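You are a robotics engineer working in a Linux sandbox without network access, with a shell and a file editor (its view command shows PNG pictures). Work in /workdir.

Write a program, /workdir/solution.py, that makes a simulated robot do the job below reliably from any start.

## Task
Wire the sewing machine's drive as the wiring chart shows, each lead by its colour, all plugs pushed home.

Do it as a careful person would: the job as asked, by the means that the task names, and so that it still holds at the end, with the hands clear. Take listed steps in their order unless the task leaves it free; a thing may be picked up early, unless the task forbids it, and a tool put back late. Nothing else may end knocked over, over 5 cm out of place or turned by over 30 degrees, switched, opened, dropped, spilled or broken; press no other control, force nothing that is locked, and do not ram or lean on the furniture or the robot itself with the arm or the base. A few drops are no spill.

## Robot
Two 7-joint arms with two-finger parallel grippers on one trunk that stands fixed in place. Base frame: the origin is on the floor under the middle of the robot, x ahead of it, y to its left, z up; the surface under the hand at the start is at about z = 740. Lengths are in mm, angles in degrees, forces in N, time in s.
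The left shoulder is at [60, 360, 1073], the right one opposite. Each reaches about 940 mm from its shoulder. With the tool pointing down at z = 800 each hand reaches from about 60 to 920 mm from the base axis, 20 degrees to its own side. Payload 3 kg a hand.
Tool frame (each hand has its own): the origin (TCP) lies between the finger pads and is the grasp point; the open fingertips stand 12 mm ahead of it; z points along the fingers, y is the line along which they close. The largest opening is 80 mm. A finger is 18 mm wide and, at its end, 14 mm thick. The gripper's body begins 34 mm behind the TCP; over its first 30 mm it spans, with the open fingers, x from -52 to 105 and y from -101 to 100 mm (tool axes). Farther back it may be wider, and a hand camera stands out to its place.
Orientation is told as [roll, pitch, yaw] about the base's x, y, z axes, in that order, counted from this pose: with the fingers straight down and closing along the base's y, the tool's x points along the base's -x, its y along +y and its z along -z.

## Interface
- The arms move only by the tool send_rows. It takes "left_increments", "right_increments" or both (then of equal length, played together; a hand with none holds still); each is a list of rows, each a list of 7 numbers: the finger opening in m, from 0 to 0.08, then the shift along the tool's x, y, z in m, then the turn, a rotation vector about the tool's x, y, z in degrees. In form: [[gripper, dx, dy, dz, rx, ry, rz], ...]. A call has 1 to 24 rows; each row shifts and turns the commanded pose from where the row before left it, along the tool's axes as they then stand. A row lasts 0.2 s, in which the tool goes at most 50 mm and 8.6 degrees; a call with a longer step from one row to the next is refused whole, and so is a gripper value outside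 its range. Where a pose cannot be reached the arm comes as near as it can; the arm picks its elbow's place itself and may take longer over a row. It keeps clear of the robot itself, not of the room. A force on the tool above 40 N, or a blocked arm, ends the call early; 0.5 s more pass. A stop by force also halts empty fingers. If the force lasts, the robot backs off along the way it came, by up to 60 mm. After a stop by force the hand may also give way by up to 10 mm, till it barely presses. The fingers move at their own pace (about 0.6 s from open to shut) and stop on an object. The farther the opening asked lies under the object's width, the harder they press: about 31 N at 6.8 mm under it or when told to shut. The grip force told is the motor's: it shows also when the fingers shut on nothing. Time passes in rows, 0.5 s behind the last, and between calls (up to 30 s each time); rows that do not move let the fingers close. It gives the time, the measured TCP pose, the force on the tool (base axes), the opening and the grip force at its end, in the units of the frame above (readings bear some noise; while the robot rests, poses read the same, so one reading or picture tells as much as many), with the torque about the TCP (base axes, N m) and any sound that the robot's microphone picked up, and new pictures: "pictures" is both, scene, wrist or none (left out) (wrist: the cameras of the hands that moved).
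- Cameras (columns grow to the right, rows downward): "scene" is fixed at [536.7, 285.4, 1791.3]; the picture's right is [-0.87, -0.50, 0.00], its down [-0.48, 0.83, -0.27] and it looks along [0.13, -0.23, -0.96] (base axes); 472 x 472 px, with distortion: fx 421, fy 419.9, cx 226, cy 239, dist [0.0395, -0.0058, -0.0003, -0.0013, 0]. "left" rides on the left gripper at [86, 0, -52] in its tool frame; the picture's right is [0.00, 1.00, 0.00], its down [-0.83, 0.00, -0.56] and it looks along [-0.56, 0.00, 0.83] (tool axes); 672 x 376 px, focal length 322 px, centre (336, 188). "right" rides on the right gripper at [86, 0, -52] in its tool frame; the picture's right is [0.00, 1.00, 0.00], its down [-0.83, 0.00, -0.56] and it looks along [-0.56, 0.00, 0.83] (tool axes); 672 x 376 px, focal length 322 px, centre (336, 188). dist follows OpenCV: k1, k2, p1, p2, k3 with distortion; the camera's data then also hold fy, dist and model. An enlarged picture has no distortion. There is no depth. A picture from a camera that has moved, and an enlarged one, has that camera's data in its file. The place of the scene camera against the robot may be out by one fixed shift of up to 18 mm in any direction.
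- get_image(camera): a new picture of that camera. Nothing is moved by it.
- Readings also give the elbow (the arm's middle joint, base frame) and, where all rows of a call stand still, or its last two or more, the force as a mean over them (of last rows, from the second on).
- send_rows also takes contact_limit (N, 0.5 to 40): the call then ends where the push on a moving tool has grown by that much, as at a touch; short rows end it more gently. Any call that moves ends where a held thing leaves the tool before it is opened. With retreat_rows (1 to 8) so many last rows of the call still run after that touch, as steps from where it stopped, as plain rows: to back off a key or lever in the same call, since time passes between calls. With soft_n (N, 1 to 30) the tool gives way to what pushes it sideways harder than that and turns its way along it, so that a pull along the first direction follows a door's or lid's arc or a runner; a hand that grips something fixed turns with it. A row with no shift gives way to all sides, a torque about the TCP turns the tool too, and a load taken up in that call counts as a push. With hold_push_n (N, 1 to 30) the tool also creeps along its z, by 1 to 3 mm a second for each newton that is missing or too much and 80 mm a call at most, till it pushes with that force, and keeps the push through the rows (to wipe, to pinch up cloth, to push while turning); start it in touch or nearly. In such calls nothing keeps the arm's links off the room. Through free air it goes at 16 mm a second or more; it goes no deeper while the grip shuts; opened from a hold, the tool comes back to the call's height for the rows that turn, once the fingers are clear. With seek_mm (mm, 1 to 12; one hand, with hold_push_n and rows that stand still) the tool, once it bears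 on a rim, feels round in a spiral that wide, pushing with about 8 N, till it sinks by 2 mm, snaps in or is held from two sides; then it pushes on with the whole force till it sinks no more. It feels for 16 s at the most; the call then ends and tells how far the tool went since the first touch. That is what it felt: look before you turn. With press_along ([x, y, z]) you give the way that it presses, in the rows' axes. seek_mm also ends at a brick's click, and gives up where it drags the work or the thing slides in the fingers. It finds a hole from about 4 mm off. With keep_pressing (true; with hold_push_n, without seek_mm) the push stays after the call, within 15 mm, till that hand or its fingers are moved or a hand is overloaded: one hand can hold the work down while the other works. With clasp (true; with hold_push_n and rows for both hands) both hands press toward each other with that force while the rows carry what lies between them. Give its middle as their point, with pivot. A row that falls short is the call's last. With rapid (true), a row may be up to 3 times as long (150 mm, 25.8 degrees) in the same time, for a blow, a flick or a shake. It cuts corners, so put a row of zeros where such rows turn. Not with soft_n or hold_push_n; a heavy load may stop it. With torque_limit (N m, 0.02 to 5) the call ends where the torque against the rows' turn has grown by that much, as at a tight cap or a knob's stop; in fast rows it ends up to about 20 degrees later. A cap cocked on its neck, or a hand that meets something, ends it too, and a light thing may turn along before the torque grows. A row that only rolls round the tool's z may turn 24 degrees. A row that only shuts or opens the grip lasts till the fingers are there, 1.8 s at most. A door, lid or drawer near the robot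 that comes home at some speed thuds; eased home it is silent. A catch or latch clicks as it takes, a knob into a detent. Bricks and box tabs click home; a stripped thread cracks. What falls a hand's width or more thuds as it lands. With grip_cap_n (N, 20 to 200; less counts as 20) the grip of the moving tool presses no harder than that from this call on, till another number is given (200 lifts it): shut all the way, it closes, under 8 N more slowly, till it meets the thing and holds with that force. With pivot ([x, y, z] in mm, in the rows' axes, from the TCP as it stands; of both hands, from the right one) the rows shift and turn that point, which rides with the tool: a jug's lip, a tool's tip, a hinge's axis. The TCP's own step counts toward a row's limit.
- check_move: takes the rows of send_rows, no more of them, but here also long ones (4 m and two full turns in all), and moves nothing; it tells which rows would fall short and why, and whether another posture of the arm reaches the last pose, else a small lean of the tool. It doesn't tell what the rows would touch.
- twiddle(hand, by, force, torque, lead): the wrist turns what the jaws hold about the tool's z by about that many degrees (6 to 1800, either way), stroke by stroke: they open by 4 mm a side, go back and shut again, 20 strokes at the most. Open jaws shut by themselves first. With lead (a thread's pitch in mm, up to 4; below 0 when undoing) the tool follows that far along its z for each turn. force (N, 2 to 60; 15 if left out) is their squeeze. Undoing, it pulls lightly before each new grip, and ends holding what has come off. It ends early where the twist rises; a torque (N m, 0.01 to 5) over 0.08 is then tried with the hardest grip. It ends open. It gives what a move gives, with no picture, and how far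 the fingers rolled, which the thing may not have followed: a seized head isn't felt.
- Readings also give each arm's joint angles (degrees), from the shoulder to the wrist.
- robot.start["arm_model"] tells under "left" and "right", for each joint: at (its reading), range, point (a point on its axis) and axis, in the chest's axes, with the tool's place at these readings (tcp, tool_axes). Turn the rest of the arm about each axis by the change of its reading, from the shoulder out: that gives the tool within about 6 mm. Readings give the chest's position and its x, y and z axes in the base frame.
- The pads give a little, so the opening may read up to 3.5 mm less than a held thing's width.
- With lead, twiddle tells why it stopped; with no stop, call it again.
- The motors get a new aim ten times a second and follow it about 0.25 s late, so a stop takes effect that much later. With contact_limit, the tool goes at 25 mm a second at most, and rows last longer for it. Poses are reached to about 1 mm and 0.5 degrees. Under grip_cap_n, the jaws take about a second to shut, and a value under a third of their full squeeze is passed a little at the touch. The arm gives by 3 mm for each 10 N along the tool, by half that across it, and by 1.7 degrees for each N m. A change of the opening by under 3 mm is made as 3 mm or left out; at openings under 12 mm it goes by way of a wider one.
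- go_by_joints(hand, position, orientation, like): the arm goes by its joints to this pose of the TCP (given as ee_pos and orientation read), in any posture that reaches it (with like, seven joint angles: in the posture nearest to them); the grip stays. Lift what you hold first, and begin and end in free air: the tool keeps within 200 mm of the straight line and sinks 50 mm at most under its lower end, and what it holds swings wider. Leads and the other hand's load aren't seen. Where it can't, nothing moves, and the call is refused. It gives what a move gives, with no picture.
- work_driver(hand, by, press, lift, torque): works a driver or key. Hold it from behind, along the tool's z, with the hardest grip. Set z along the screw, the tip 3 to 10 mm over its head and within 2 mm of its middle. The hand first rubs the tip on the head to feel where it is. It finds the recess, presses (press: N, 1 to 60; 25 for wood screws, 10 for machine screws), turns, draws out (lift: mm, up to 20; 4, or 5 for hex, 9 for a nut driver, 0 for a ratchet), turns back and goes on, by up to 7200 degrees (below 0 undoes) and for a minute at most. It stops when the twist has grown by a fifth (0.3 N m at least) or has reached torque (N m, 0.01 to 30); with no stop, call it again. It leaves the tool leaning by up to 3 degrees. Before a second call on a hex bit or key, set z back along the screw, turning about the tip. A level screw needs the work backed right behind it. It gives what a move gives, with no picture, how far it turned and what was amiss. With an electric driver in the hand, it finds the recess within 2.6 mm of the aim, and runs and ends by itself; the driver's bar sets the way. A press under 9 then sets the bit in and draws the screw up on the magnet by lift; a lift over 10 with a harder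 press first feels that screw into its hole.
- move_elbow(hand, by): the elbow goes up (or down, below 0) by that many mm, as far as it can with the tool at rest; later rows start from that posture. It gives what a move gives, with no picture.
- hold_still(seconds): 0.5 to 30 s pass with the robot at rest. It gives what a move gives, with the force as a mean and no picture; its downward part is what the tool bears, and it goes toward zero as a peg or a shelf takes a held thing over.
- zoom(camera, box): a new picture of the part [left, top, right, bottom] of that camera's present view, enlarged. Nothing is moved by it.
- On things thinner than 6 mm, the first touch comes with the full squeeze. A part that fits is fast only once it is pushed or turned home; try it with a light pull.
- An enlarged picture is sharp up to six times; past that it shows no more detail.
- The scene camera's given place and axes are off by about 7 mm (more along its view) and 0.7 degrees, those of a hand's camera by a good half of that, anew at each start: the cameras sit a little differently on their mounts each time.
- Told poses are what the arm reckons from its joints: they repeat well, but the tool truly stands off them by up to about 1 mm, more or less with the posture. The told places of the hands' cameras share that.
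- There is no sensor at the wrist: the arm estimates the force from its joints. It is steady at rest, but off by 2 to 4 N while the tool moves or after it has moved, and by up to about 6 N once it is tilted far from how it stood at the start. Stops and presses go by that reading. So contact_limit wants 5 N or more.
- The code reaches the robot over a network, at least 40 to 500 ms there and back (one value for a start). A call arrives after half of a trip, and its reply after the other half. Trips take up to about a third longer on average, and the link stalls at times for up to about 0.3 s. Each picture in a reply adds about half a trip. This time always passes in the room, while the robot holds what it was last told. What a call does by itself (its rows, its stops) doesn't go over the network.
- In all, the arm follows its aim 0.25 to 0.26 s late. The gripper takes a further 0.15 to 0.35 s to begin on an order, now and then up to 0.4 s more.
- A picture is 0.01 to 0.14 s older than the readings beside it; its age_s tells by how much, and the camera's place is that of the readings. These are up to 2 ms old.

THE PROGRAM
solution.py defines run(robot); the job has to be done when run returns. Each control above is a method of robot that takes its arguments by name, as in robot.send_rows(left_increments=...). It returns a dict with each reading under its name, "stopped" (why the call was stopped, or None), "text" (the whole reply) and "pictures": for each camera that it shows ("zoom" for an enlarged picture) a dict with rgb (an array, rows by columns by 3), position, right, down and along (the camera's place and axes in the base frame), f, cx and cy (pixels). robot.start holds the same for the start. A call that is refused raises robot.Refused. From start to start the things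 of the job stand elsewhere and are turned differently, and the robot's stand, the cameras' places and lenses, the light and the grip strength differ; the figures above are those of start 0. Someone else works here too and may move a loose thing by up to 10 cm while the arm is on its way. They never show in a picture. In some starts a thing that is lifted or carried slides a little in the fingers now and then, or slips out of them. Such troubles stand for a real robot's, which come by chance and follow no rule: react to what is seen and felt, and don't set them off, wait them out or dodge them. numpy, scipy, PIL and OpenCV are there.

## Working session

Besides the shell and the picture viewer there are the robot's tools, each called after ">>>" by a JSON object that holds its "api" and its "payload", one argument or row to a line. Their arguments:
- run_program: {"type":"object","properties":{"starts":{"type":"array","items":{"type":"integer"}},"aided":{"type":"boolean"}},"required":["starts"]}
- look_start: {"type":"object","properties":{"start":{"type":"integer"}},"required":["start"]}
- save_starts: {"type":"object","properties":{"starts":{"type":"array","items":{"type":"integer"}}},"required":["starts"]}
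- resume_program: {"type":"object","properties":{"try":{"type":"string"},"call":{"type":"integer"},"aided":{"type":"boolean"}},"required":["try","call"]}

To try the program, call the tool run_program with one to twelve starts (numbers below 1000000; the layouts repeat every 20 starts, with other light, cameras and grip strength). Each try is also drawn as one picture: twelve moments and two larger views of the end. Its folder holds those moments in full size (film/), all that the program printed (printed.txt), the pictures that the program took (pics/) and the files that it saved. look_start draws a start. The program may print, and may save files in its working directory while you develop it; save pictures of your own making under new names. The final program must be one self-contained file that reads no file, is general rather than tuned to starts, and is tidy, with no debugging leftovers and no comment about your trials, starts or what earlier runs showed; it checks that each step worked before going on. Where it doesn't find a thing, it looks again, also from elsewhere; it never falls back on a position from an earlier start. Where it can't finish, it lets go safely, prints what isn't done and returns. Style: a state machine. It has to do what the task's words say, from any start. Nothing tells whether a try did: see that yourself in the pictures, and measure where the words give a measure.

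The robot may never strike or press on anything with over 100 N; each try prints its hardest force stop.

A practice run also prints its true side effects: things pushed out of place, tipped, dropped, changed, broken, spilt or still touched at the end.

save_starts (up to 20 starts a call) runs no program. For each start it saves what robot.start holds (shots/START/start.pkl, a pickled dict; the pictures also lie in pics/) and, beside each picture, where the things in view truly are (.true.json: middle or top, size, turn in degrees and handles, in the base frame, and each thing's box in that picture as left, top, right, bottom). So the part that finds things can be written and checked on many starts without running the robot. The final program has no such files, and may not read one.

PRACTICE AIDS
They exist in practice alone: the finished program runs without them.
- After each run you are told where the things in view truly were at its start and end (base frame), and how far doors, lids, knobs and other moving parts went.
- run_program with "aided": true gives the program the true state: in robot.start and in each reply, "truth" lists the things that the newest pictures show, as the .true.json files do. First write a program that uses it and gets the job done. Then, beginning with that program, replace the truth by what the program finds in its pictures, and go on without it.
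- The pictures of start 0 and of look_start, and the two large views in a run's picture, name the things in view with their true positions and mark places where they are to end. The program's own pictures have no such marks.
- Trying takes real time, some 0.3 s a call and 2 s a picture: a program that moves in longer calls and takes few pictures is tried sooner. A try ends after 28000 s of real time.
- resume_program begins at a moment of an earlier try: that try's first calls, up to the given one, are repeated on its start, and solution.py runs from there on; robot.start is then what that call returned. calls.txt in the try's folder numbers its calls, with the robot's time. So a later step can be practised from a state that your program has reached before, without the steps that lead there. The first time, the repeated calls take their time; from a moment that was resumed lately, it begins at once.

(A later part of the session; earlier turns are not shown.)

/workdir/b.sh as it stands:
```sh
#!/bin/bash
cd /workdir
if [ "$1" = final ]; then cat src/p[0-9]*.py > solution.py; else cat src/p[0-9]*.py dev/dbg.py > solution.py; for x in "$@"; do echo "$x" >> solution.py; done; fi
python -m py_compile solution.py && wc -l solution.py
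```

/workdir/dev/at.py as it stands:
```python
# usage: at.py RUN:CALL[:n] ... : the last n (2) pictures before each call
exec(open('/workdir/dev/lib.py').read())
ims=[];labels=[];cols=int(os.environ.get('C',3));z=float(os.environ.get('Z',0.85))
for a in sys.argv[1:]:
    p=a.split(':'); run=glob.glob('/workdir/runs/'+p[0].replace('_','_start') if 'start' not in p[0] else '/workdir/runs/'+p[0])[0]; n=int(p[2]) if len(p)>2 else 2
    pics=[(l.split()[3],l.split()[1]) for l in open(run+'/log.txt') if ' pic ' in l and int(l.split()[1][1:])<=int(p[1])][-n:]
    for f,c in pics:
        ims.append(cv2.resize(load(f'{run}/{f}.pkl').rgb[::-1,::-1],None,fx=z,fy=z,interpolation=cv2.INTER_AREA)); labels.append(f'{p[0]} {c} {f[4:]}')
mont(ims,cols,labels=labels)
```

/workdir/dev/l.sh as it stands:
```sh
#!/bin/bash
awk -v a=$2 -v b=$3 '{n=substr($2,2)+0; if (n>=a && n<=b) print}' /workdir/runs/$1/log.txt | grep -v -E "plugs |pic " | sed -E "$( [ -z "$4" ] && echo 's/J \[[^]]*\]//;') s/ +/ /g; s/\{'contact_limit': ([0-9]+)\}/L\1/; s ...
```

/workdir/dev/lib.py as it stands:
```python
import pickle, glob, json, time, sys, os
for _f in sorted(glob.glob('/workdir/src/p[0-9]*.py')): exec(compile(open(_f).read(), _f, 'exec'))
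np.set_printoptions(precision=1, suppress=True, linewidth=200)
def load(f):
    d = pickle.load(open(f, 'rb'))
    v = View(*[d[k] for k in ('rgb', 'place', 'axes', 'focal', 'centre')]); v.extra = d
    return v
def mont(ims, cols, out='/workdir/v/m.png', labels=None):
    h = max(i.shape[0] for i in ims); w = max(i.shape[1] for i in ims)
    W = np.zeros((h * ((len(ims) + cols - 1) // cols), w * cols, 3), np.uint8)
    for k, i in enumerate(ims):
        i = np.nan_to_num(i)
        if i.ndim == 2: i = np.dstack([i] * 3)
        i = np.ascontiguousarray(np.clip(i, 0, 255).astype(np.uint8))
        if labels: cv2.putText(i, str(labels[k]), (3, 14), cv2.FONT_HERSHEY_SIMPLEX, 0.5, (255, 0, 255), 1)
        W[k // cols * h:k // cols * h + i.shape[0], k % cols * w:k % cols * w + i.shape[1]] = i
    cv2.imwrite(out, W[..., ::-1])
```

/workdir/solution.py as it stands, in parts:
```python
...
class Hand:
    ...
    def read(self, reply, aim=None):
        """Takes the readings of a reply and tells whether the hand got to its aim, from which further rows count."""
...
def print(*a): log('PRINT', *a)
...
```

View /workdir/v/m.png

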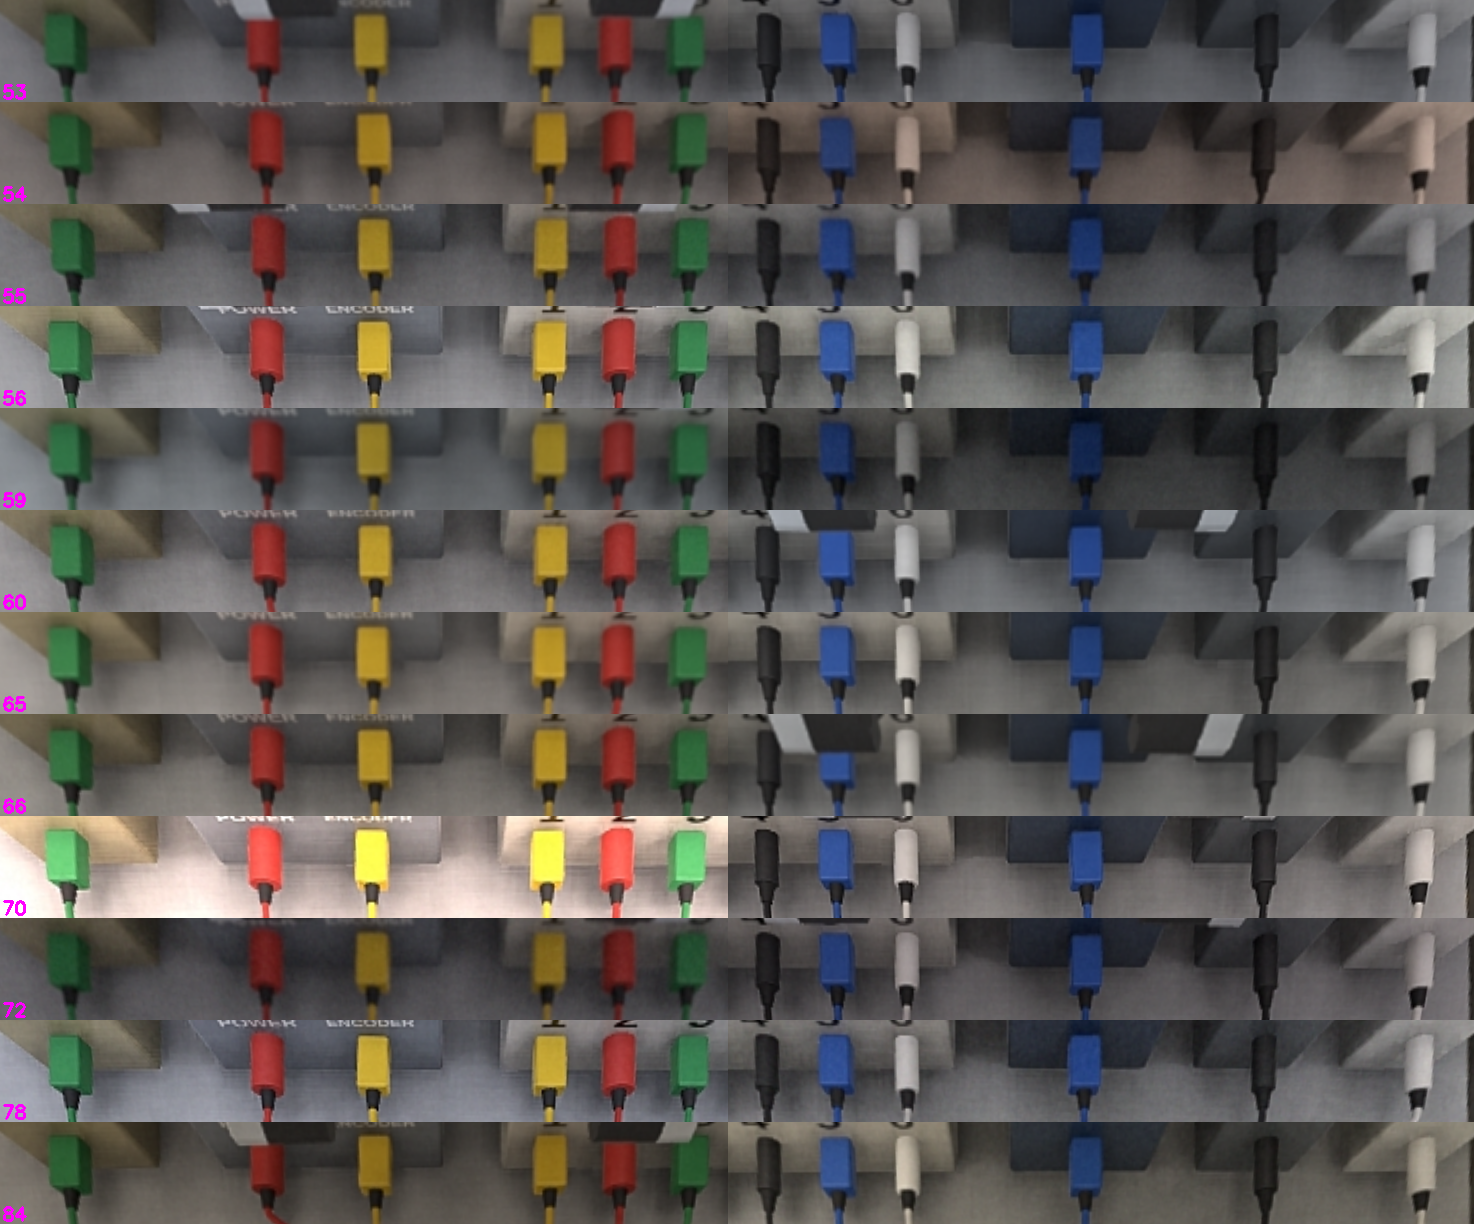

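```bash
cd /workdir && dev/l.sh 043_start59 566 634 | grep -v "STATE \(look\|choose\|rise\)" | cut -c1-170; for s in 54 72; do dev/s 043_start$s 330 | grep -E "black|gaps"; done
```

```text
c566 l L10 [698.0 108.5 788.3] [0.2 -30.1 -0.2] F [0.6 0.5 0.3] w 16.8 41.4 
c566 STATE touch_face left
c567 l L5 [712.9 108.2 788.6] [0.2 -30.1 -0.2] F [0.1 0.1 -0.8] T [-0.09 0.08 0.05] w 16.8 40.9 row 18 : touch
c568 l [708.0 109.2 788.8] [0.2 -30.1 -0.1] F [1.2 0.2 -1.3] w 16.8 40.8 
c569 l [707.9 108.4 780.1] [0.2 -30.1 -0.2] F [0.6 0.8 -0.9] w 16.8 41.3 
c570 l [710.4 109.0 780.1] [0.2 -30.1 -0.2] F [0.3 0.5 -1.0] w 16.8 41.0 
c570 NOTE face hold 5.7 enter
c570 STATE enter left
c571 l L8 [713.4 109.0 780.0] [0.2 -30.1 -0.2] F [-0.6 0.6 -2.1] T [-0.17 -0.02 0.01] w 16.8 41.2 row 9 : touch
c572 l {'hold_push_n': 14 'seek_mm': 4} [718.4 108.9 775.6] [0.1 -30.1 0.0] F [-1.4 -0.7 -0.1] T [0.04 0.03 -0.01] w 16.8 41.4 the left tool went since the first touch: [
c572 NOTE enter n2 [ 5.5 0.3 -4.8] 
c572 STATE push_home left
c573 l [718.4 108.9 775.7] [0.2 -30.1 0.0] F [-8.0 0.8 1.7] w 16.8 41.0 
c574 l [718.7 108.8 775.7] [0.2 -29.9 0.0] F [-15.8 2.0 3.0] w 16.8 40.7 
c575 l [718.8 108.8 775.8] [0.3 -29.7 0.0] F [-21.3 1.6 2.6] w 16.8 41.0 
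c576 l [719.1 109.0 775.9] [0.4 -29.5 -0.1] F [-27.6 2.6 3.0] w 16.8 40.8 
c577 l [719.1 109.0 776.0] [0.4 -29.4 -0.1] F [-26.8 2.2 0.9] w 16.8 41.0 
c578 l [719.1 109.0 776.0] [0.4 -29.4 -0.1] F [-27.5 2.8 4.4] w 16.8 40.5 
c579 l [719.2 109.0 776.0] [0.5 -29.4 -0.1] F [-28.3 2.9 6.0] w 16.8 40.8 
c580 l [719.2 109.0 776.0] [0.5 -29.3 -0.1] F [-27.5 2.7 4.4] w 16.8 41.2 
c581 l [719.2 109.0 776.0] [0.5 -29.3 -0.2] F [-25.8 0.9 3.9] w 16.8 41.5 
c582 l [719.2 109.0 776.0] [0.5 -29.3 -0.2] F [-27.7 2.7 4.5] w 16.8 41.3 
c583 l [719.2 109.0 776.1] [0.5 -29.3 -0.1] F [-29.0 4.3 5.1] w 16.8 41.1 
c584 l [719.2 109.0 776.1] [0.5 -29.3 -0.1] F [-27.4 2.5 4.5] w 16.8 41.3 
c585 l [719.2 109.0 776.1] [0.4 -29.3 -0.1] F [-8.6 0.1 0.3] w 16.8 41.6 
c586 l [719.3 109.1 776.1] [0.5 -29.3 -0.2] F [-0.8 -0.3 0.2] w 23.8 0.1 
c586 NOTE push_home n14 [ 6.4 0.5 -4.3] 
c586 STATE push_from_behind left
c588 l L10 [692.3 108.5 778.8] [0.1 -30.0 0.0] F [0.2 1.0 -2.1] w 23.8 0.0 
c589 l [692.4 108.7 778.7] [-0.4 -30.1 0.3] F [0.0 1.7 -2.1] w 7.5 0.7 
c590 l [693.3 108.8 779.1] [-0.4 -30.1 0.3] F [0.2 1.1 -2.2] w 7.5 0.2 
c591 l [695.6 108.5 779.1] [-0.4 -30.0 0.3] F [-2.6 1.2 -1.0] w 7.9 1.6 
c592 l [696.1 108.5 778.6] [-0.4 -29.9 0.2] F [-8.0 1.7 -1.0] w 7.9 1.0 
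c593 l [696.7 108.3 778.0] [-0.3 -29.6 0.2] F [-13.1 2.0 -1.3] w 8.1 2.2 
c594 l [696.8 108.3 778.0] [-0.3 -29.5 0.2] F [-20.0 2.4 1.0] w 8.1 2.8 
c595 l [696.9 108.2 778.0] [-0.2 -29.3 0.1] F [-25.9 3.6 0.2] w 8.1 2.3 
c596 l [697.1 108.2 777.8] [-0.2 -29.2 0.1] F [-30.7 3.6 1.0] w 8.1 2.7 
c597 l [698.0 108.6 778.8] [-0.1 -29.1 0.1] F [1.8 2.3 1.3] T [-0.1 0.15 0.11] w 8.1 2.0 row 1 : the force on the tool passed its limit at 60 N 
c598 l [697.8 108.6 777.4] [-0.1 -29.1 0.1] F [0.7 1.4 -0.4] w 20.0 0.2 
c598 NOTE behind [-46.8 -0. 3.5] 
c600 l L10 [694.6 108.2 813.1] [-0.1 -29.1 0.1] F [0.0 0.6 -1.7] w 20.0 0.0 
c602 l L10 [619.7 107.4 832.5] [0.1 0.0 0.0] F [-0.9 0.7 -1.1] w 40.0 0.1 
c604 l L10 [619.5 108.1 979.4] [0.1 0.0 0.0] F [0.1 0.5 -1.5] w 40.0 0.0 
c604 STATE check left
c605 go_b l [622.4 201.0 1030.6] [-0.2 20.9 0.0] F [-0.1 -0.3 -0.4] w 40.0 0.1 
c606 NOTE gaps tre:0.5(+1.5) pow:-2.0 enc:-2.0 3:0.0 2:1.5
c606 STATE reach_behind left
c607 go_b l [635.5 154.5 972.4] [2.8 -3.7 3.7] F [-0.5 1.4 0.0] w 40.0 0.1 
c608 go_b l [689.0 108.6 834.0] [-0.1 -29.8 -0.1] F [-0.9 0.6 -1.1] w 40.0 0.1 
c609 l [689.0 108.9 834.0] [-0.1 -29.8 -0.1] F [-1.0 0.8 -0.9] w 24.1 0.1 
c609 STATE push_from_behind left
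c611 l L10 [692.1 108.9 779.1] [-0.1 -29.8 -0.1] F [-0.5 0.0 -1.1] w 24.1 0.1 
c612 l [692.1 108.8 778.9] [-0.1 -29.8 -0.1] F [-0.5 0.2 -1.1] w 8.1 0.1 
c613 l [693.8 109.0 779.4] [0.0 -29.8 -0.1] F [-0.3 -0.1 -1.1] w 8.1 0.0 
c614 l [696.1 108.5 779.0] [-0.1 -29.8 -0.1] F [-0.6 -0.3 -1.6] w 8.1 0.0 
c615 l [698.6 108.6 779.3] [0.0 -29.8 -0.1] F [-2.5 1.1 -1.7] w 8.3 0.5 
c616 l [700.2 108.7 779.4] [-0.1 -29.8 -0.1] F [-4.2 0.9 -0.2] w 8.6 2.3 
c617 l [700.6 108.7 779.4] [0.0 -29.6 -0.1] F [-9.8 2.5 -0.6] w 8.5 2.0 
c618 l [700.7 108.7 779.5] [0.0 -29.5 -0.2] F [-17.6 2.6 1.0] w 8.5 2.2 
c619 l [701.4 108.6 779.4] [0.0 -29.3 -0.2] F [-22.0 1.9 1.8] w 8.6 2.7 
c620 l [703.2 108.6 780.3] [0.1 -29.3 -0.2] F [-23.9 1.6 2.4] w 8.7 2.8 heard: snap
c621 l [703.3 108.7 780.4] [0.1 -29.1 -0.3] F [-28.9 2.0 2.1] w 8.7 2.2 
c622 l [703.2 109.5 780.9] [-0.1 -29.6 -0.2] F [-1.7 0.3 -1.7] T [0.04 -0.09 0.08] w 8.5 1.5 row 1 : the held thing left the tool
c623 l [703.2 109.5 781.0] [-0.1 -29.6 -0.2] F [-0.1 -0.5 -1.9] w 19.5 0.1 
c623 NOTE behind [-41.4 0.9 7.1] snap
c625 l L10 [700.4 109.2 816.6] [-0.1 -29.6 -0.3] F [0.4 -0.5 -1.1] w 19.5 0.0 
c627 l L10 [620.2 109.5 835.6] [0.2 0.1 -0.5] F [-0.1 0.9 -0.7] w 39.5 0.0 
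c629 l L10 [620.5 109.4 979.5] [0.2 0.0 -0.4] F [-0.2 0.7 -1.6] w 39.5 0.2 
c630 go_b l [621.9 200.9 1030.8] [-0.1 21.1 0.2] F [-0.9 -1.0 -1.3] w 39.5 0.0 
c631 grasp -> change_hands cpu 0.7
c631 STATE change_hands left
c632 go_b l [349.8 480.3 1080.0] [-0.2 0.0 -0.2] F [-0.1 0.7 -0.1] w 39.5 0.0 
c633 go_b r [484.9 -290.9 1055.1] [-1.9 10.1 -0.4] F [1.9 -0.8 -1.3] w 40.0 0.1 
c634 go_b r [621.7 -100.4 1030.6] [0.0 20.8 0.1] F [1.3 -0.3 -1.1] w 40.0 0.1 
93 c55 black d72 y-38 78° BODY sk-52 ln10 op54 c5.5 None |w11.9 |to d172 y-72 78° c3.6
138 c78 black d66 y-70 66°  sk-30 op35 c2.3 lifter |w11.9 |h12.3 ok
738 c416 black d169 y-50 82°  sk30 op35 c2.3 4 |w11.9 |h9.7 ok
1168 c669 yellow d162 y0 -62°  op25 c0.4 1 |w16.2 |h7.3 ok |gaps tre:-2.0 pow:-3.5 enc:-4.0 2:-4.0 3:-2.5 1:-4.0 |gaps lam:-1.5 lif:1.0 pan:-1.5 4:0.0 5:-0.5 6:-3.5
87 c53 black d149 y-143 79°  op19 c0.3 lifter |w12.0 |h8.7 ok
919 c568 black d184 y-49 143°  op21 RUN-24 c4.4 4 |w12.3 |h0.5 take_back |to d219 y-55 143° c1.7
990 c609 black d220 y-51 143°  op19 c0.3 4 |w12.3 |h6.2 ok
1065 c654 red d145 y-57 -83°  sk8 op30 c1.1 2 |w16.8 |h7.4 ok |gaps tre:0.0 pow:-2.5 enc:-1.5 3:-1.0 1:-1.5 2:-2.5 |gaps lam:-1.5 lif:0.5 pan:0.0 6:-3.5 5:-0.5 4:0.0
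```

```bash
cd /workdir && for f in runs/0[1-4]*/log.txt; do awk -v f=$f '/STATE/{s=$4} /passed its limit at/{match($0,/limit at [0-9]+/); print substr(f,6,11), $2, s, substr($0,RSTART+9,RLENGTH-9)}' $f; done | sort -k4 -n | tail -24 | tr '\n' ';'; echo; dev/l.sh 043_start53 163 174 | cut -c1-170
```

```text
013_start1/ c476 look 62;013_start6/ c544 look 62;013_start9/ c478 put_down 62;013_start1/ c503 look 63;013_start3/ c1101 look 63;013_start3/ c1108 look 63;013_start4/ c679 put_down 63;013_start1/ c471 look 64;013_start3/ c1109 look 64;013_start4/ c708 put_down 64;013_start6/ c536 look 64;013_start6/ c540 look 64;013_start1/ c499 look 65;013_start3/ c1095 put_down 65;013_start4/ c691 put_down 65;013_start6/ c549 look 65;013_start1/ c484 look 66;013_start7/ c603 put_down 66;013_start6/ c534 look 67;013_start6/ c535 look 67;013_start6/ c548 look 69;013_start3/ c1104 look 70;016_start0/ c383 take 94;012_start3/ c214 take 314;
c163 r [655.8 -247.4 781.7] [0.0 -29.9 0.2] F [1.3 0.2 1.4] w 16.2 32.2 
c164 r [658.1 -246.9 782.2] [0.0 -29.9 0.2] F [0.4 0.0 1.2] w 16.2 32.1 
c164 NOTE face hold 8.7 enter
c164 STATE enter right
c165 r L8 [667.6 -247.0 782.1] [-0.1 -29.8 0.3] F [-0.1 0.2 0.0] T [-0.06 -0.03 0.1] w 16.2 31.9 row 16 : touch
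c165 NOTE enter n1 [7.2 0.1 0. ] 
c165 STATE push_home right
c166 r [667.6 -247.0 782.2] [-0.1 -29.8 0.3] F [-5.7 0.7 1.5] w 16.2 31.7 
c167 r [669.3 -246.8 782.4] [-0.1 -29.6 0.4] F [-10.3 -0.2 2.2] w 16.2 31.9 
c168 r [671.2 -247.0 782.4] [-0.1 -29.6 0.3] F [-12.2 -0.7 2.1] w 16.2 31.5 
c169 r [672.3 -246.8 782.0] [-0.1 -29.8 0.3] F [-11.9 0.9 -1.1] w 16.2 31.1 heard: snap
c170 r [673.4 -246.6 781.1] [-0.2 -30.8 0.1] F [-16.7 1.7 -3.8] w 16.5 32.2 
c171 r [673.4 -246.6 780.7] [-0.2 -30.9 0.1] F [0.2 -0.2 0.4] T [0.03 0.17 0.07] w 16.2 31.4 row 1 : the force on the tool passed its limit at 43 N 
c172 r [673.4 -246.6 780.7] [-0.2 -30.9 0.1] F [1.0 0.4 0.3] w 23.2 0.0 
c172 NOTE push_home n7 [13. 0.5 -1.4] snap
c172 STATE rise right
c174 r L10 [671.2 -246.8 816.0] [-0.2 -30.9 0.1] F [1.0 -0.6 0.4] w 23.2 0.0 
```

```bash
cd /workdir && C=3 Z=0.85 python dev/at.py 043_84:637:1 043_84:665:1 043_84:695:1 043_78:635:1 043_78:663:1 043_78:700:1 043_54:505:1 043_54:545:1 043_60:510:1; dev/s 043_start84 170 | tail -8; dev/s 043_start78 170 | tail -10
```

```text
1088 c541 yellow d172 y106 -96°  sk8 op29 RUN-24 c4.2 1 |w26.0 |to d145 y70 -89° c2.5
1154 c566 yellow d138 y62 -84°  op29 RUN-24 c4.2 1 |w26.0 |to d202 y56 -84° c1.7
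1222 c590 yellow d197 y52 -83°  op29 RUN-24 c3.6 1 |w16.1 |h9.0 ok
1310 c636 white d276 y-221 70°  op21 c1.3 6 |w11.8 !!c652 carry: HELD
1362 c664 white d257 y-208 72°  op19 c0.3 6 |w11.8 !!c678 carry: HELD SHORT
1416 c694 white d259 y-215 83°  sk15 op27 c1.3 6 !!c698 approach: the white moved
1441 c705 white d259 y-215 83°  op35 c1.6 6 |w11.8 |h9.4 ok
1526 c748 red d256 y91 -115°  op24 c0.4 2 |w16.7 |h8.2 ok |gaps tre:-1.0 pow:-1.0 enc:-2.5 3:-2.0 1:-2.5 2:-2.5 |gaps lam:-2.0 lif:-0.5 pan:-2.0 5:-0.5 4:-0.5 6:-3.5
811 c442 white d236 y-89 92°  sk-22 op31 c1.8 6 |w11.9 |h9.1 ok
890 c485 yellow d169 y128 -57°  op25 c0.4 1 |w16.2 |h9.7 ok
969 c530 blue d178 y-97 82°  sk-15 op35 c1.4 5 |w16.2 |h10.1 ok
1045 c573 red d96 y224 -17°  sk8 op24 RUN-24 c8.5 2 !!c582 take: met red plug
1076 c590 red d92 y205 -35°  op24 c9.4 2 |w16.7 |h9.3 ok
1157 c634 black d179 y-186 80°  op19 c0.3 4 |w11.9 !!c650 carry: HELD
1208 c662 black d112 y-88 43°  op19 c1.5 4 |w11.6 !!c676 carry: HELD
1254 c688 black d124 y-86 53°  op19 c2.5 4 |w11.6 dz3.4 |h7.1 |E n3 -0.1(-0.8,2.) |to d140 y-123 53° c1.4
1354 c737 black d135 y-118 52°  op19 c0.3 4 |w11.6 |h9.1 ok
1438 c781 green d239 y55 -90°  op25 c0.4 3 |w16.2 |h9.4 |E n1 6.1 |P n10 13. snap |gaps tre:0.0 pow:-1.5 enc:-1.0 1:-1.0 2:-0.5 3:0.0 |gaps lam:-2.5 lif:-0.5 pan:-0.5 6:-
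```

View /workdir/v/m.png

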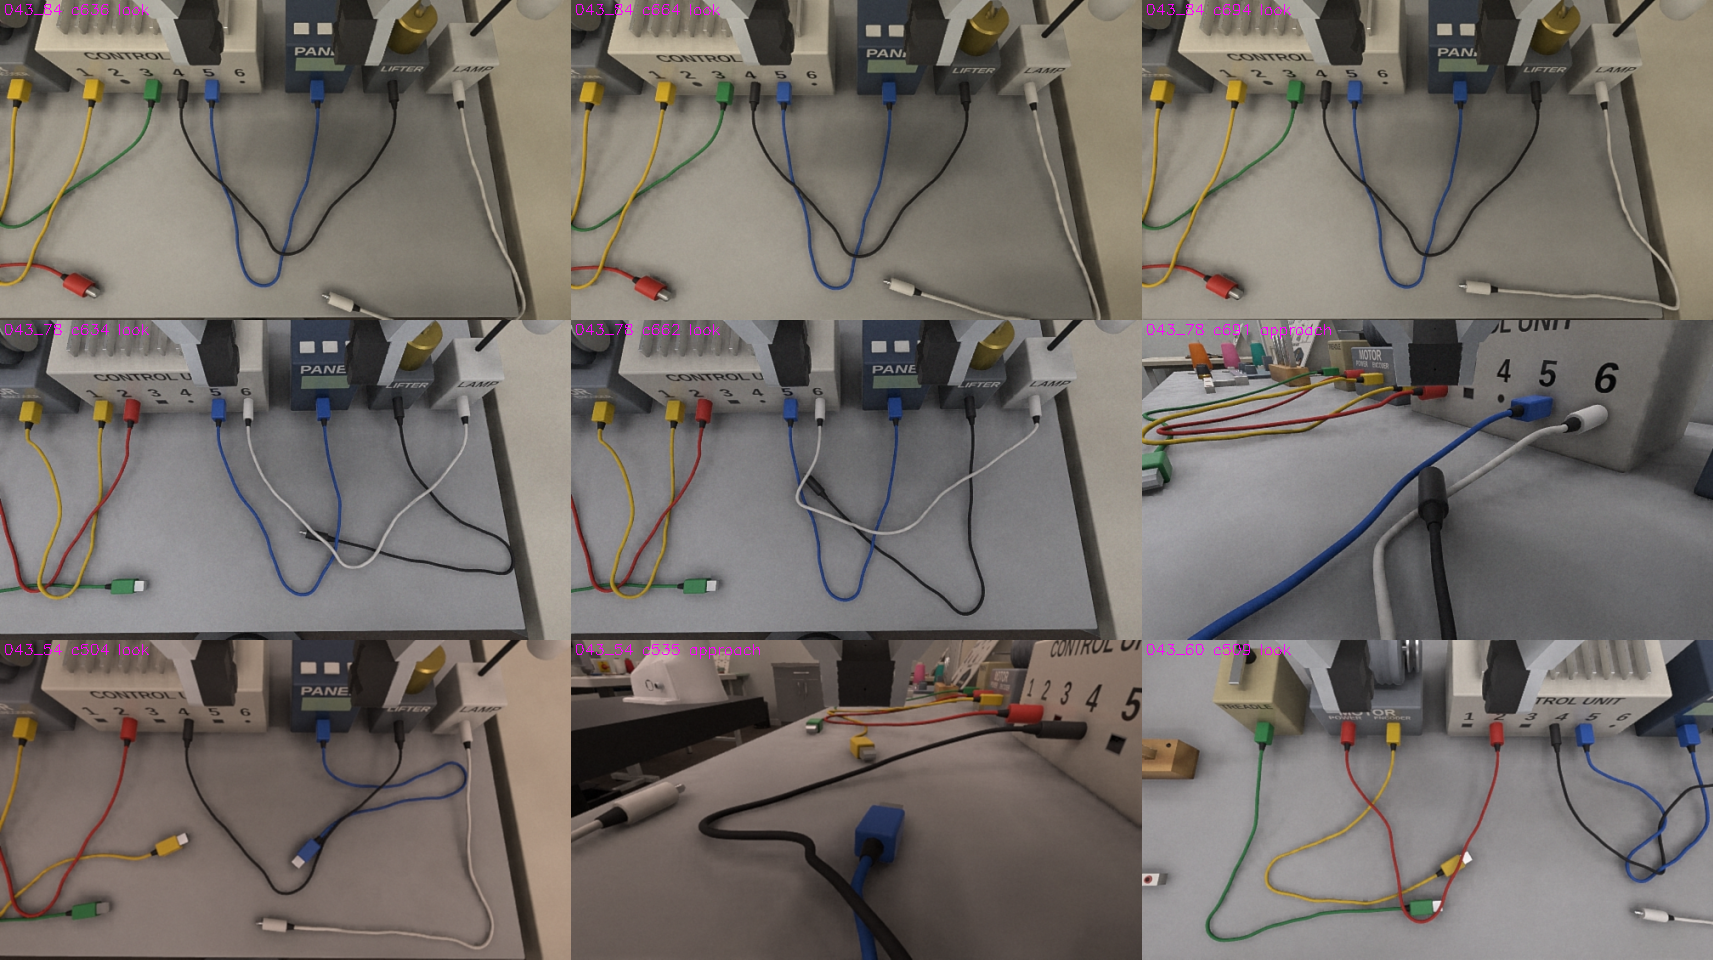

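```bash
cd /workdir && for f in runs/01[7-9]*/log.txt runs/0[2-4]*/log.txt; do awk -v f=$f '/STATE/{s=$4} /passed its limit at/{match($0,/limit at [0-9]+/); print substr(f,6,11), $2, s, substr($0,RSTART+9,RLENGTH-9)}' $f; done | sort -k4 -n | tail -30 | tr '\n' ';'; echo; ls -d runs/01[7-9]* runs/0[2-4]* | cut -c6-8 | uniq -c | awk '$1>3{printf "%s:%s ",$2,$1}'
```

```text
028_start13 c180 take 40;028_start13 c181 take 40;042_start46 c391 take 40;043_start53 c171 push_home 43;018_start5/ c589 finish 47;018_start0/ c781 finish 49;028_start12 c400 change_hands 49;018_start3/ c597 finish 57;043_start59 c597 push_from_behind 60;
018:6 025:8 028:12 030:12 033:12 042:12 043:12 
```

```bash
cd /workdir && ./b.sh final && awk 'length>125{print FILENAME":"FNR": "length}' src/p*.py | tr '\n' ' '; echo; python -m pyflakes solution.py 2>&1 | head; python - <<'E'
import ast,re,collections
s=open('/workdir/solution.py').read(); t=ast.parse(s)
names=[n.name for n in ast.walk(t) if isinstance(n,(ast.FunctionDef,ast.ClassDef))]+[x.id for n in t.body if isinstance(n,ast.Assign) for tt in n.targets for x in ast.walk(tt) if isinstance(x,ast.Name)]
print('once only:',[n for n in names if len(re.findall(r'\b'+n+r'\b',s))<2])
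print('no doc:',[n.name for n in ast.walk(t) if isinstance(n,(ast.FunctionDef,ast.ClassDef)) and not ast.get_docstring(n)])
E
awk 'length>125{print FILENAME":"FNR":"$0}' src/p*.py
```

```text
1500 solution.py
src/p2_hand.py:102: 128 src/p3_sockets.py:121: 128 src/p4_plugs.py:136: 127 src/p4_plugs.py:176: 131 src/p5_plan.py:206: 127 src/p5_plan.py:214: 128 src/p5_plan.py:227: 140 src/p6_job.py:53: 132 src/p6_job.py:94: 137 src/p6_job.py:135: 129 src/p6_job.py:172: 127 src/p6_job.py:174: 132 src/p6_job.py:176: 128 
python3.13: No module named pyflakes
once only: []
no doc: ['heading', 'wrap', 'grid', 'sample', 'log_picture', 'ramp', 'table_grid', 'run', '__init__', 'project', '__init__', 'shift', 'grip', 'look', 'hop', 'aim_camera', 'park', 'score', 'misfit', 'kind', 'width', 'pose', 'middle', 'at', 'pose', '__init__', '__init__', 'distances', '__init__', 'run', 'leads', 'to_wire', 'look_elsewhere', 'best_plan', 'held_squarely', 'depth', 'own_seated', 'is_loose']
src/p2_hand.py:102:            rows = [[opening / 1000, 0, 0, 0, 0, 0, 0] for opening in [*np.arange(self.width - 4, width - 4, -4.0).tolist(), 0]]
src/p3_sockets.py:121:        errors = [(x[:3] + Rot.from_rotvec(x[3:6], degrees=True).apply(pads - shift) - pads) * 2, x[3:6], (x - start)[8:] / 100]
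src/p4_plugs.py:136:        pose, _ = climb(lambda poses: plug_score(view, maps, plug, poses) + sharp * edge_score(view, maps['all'], plug, poses),
src/p4_plugs.py:176:    """Poses along a plug's cord as far as it is seen on the table, 8 mm apart from its sleeve on, each heading toward the plug."""
src/p5_plan.py:206:        laid = grid(bench.face - np.arange(90, 230, 9), plug.y + np.arange(-120, 121, 15), plug.yaw + np.arange(-105, 106, 15))
src/p5_plan.py:214:        cost += np.hypot(*shift.T) / 40 + np.abs(shift @ along) / 50 + np.abs(swing) / 30 + 4 * ramp(np.hypot(*shift.T), 25, 12)
src/p5_plan.py:227:        retaken = np.min([self.hindrance(moved(sprung + skew * Z, -HOLD_BACK), LEAN * each, (plug.width + 10) * each, cost + abs(skew) / 40)
src/p6_job.py:53:        return [colour for colour in self.leads(hand) if self.vacant(colour) and self.tries[colour] < 16 and hand not in self.stuck]
src/p6_job.py:94:            self.hand.aim_camera(np.array([self.bench.face - before, self.bench.middle + out * self.hand.side, TABLE + height]), 0, lean)
src/p6_job.py:135:            elif self.tries[colour] and all(plug.seated for plug in ends) and not self.misses and self.tries['shed', colour] < 3:
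src/p6_job.py:172:            apart = all(np.linalg.norm(self.overview.project(socket - 20 * X) - pixel) > 18 for socket in self.anchors(colour))
src/p6_job.py:174:            return apart and plug.placed(20 * X[None])[0, 0] < self.bench.face and (known or plug.match > 0.45 - 0.06 * self.misses)
src/p6_job.py:176:        plugs = list(filter(is_loose, find_plugs(self.overview, self.maps, self.bench.area, colour)))[:len(self.vacant(colour))]
```

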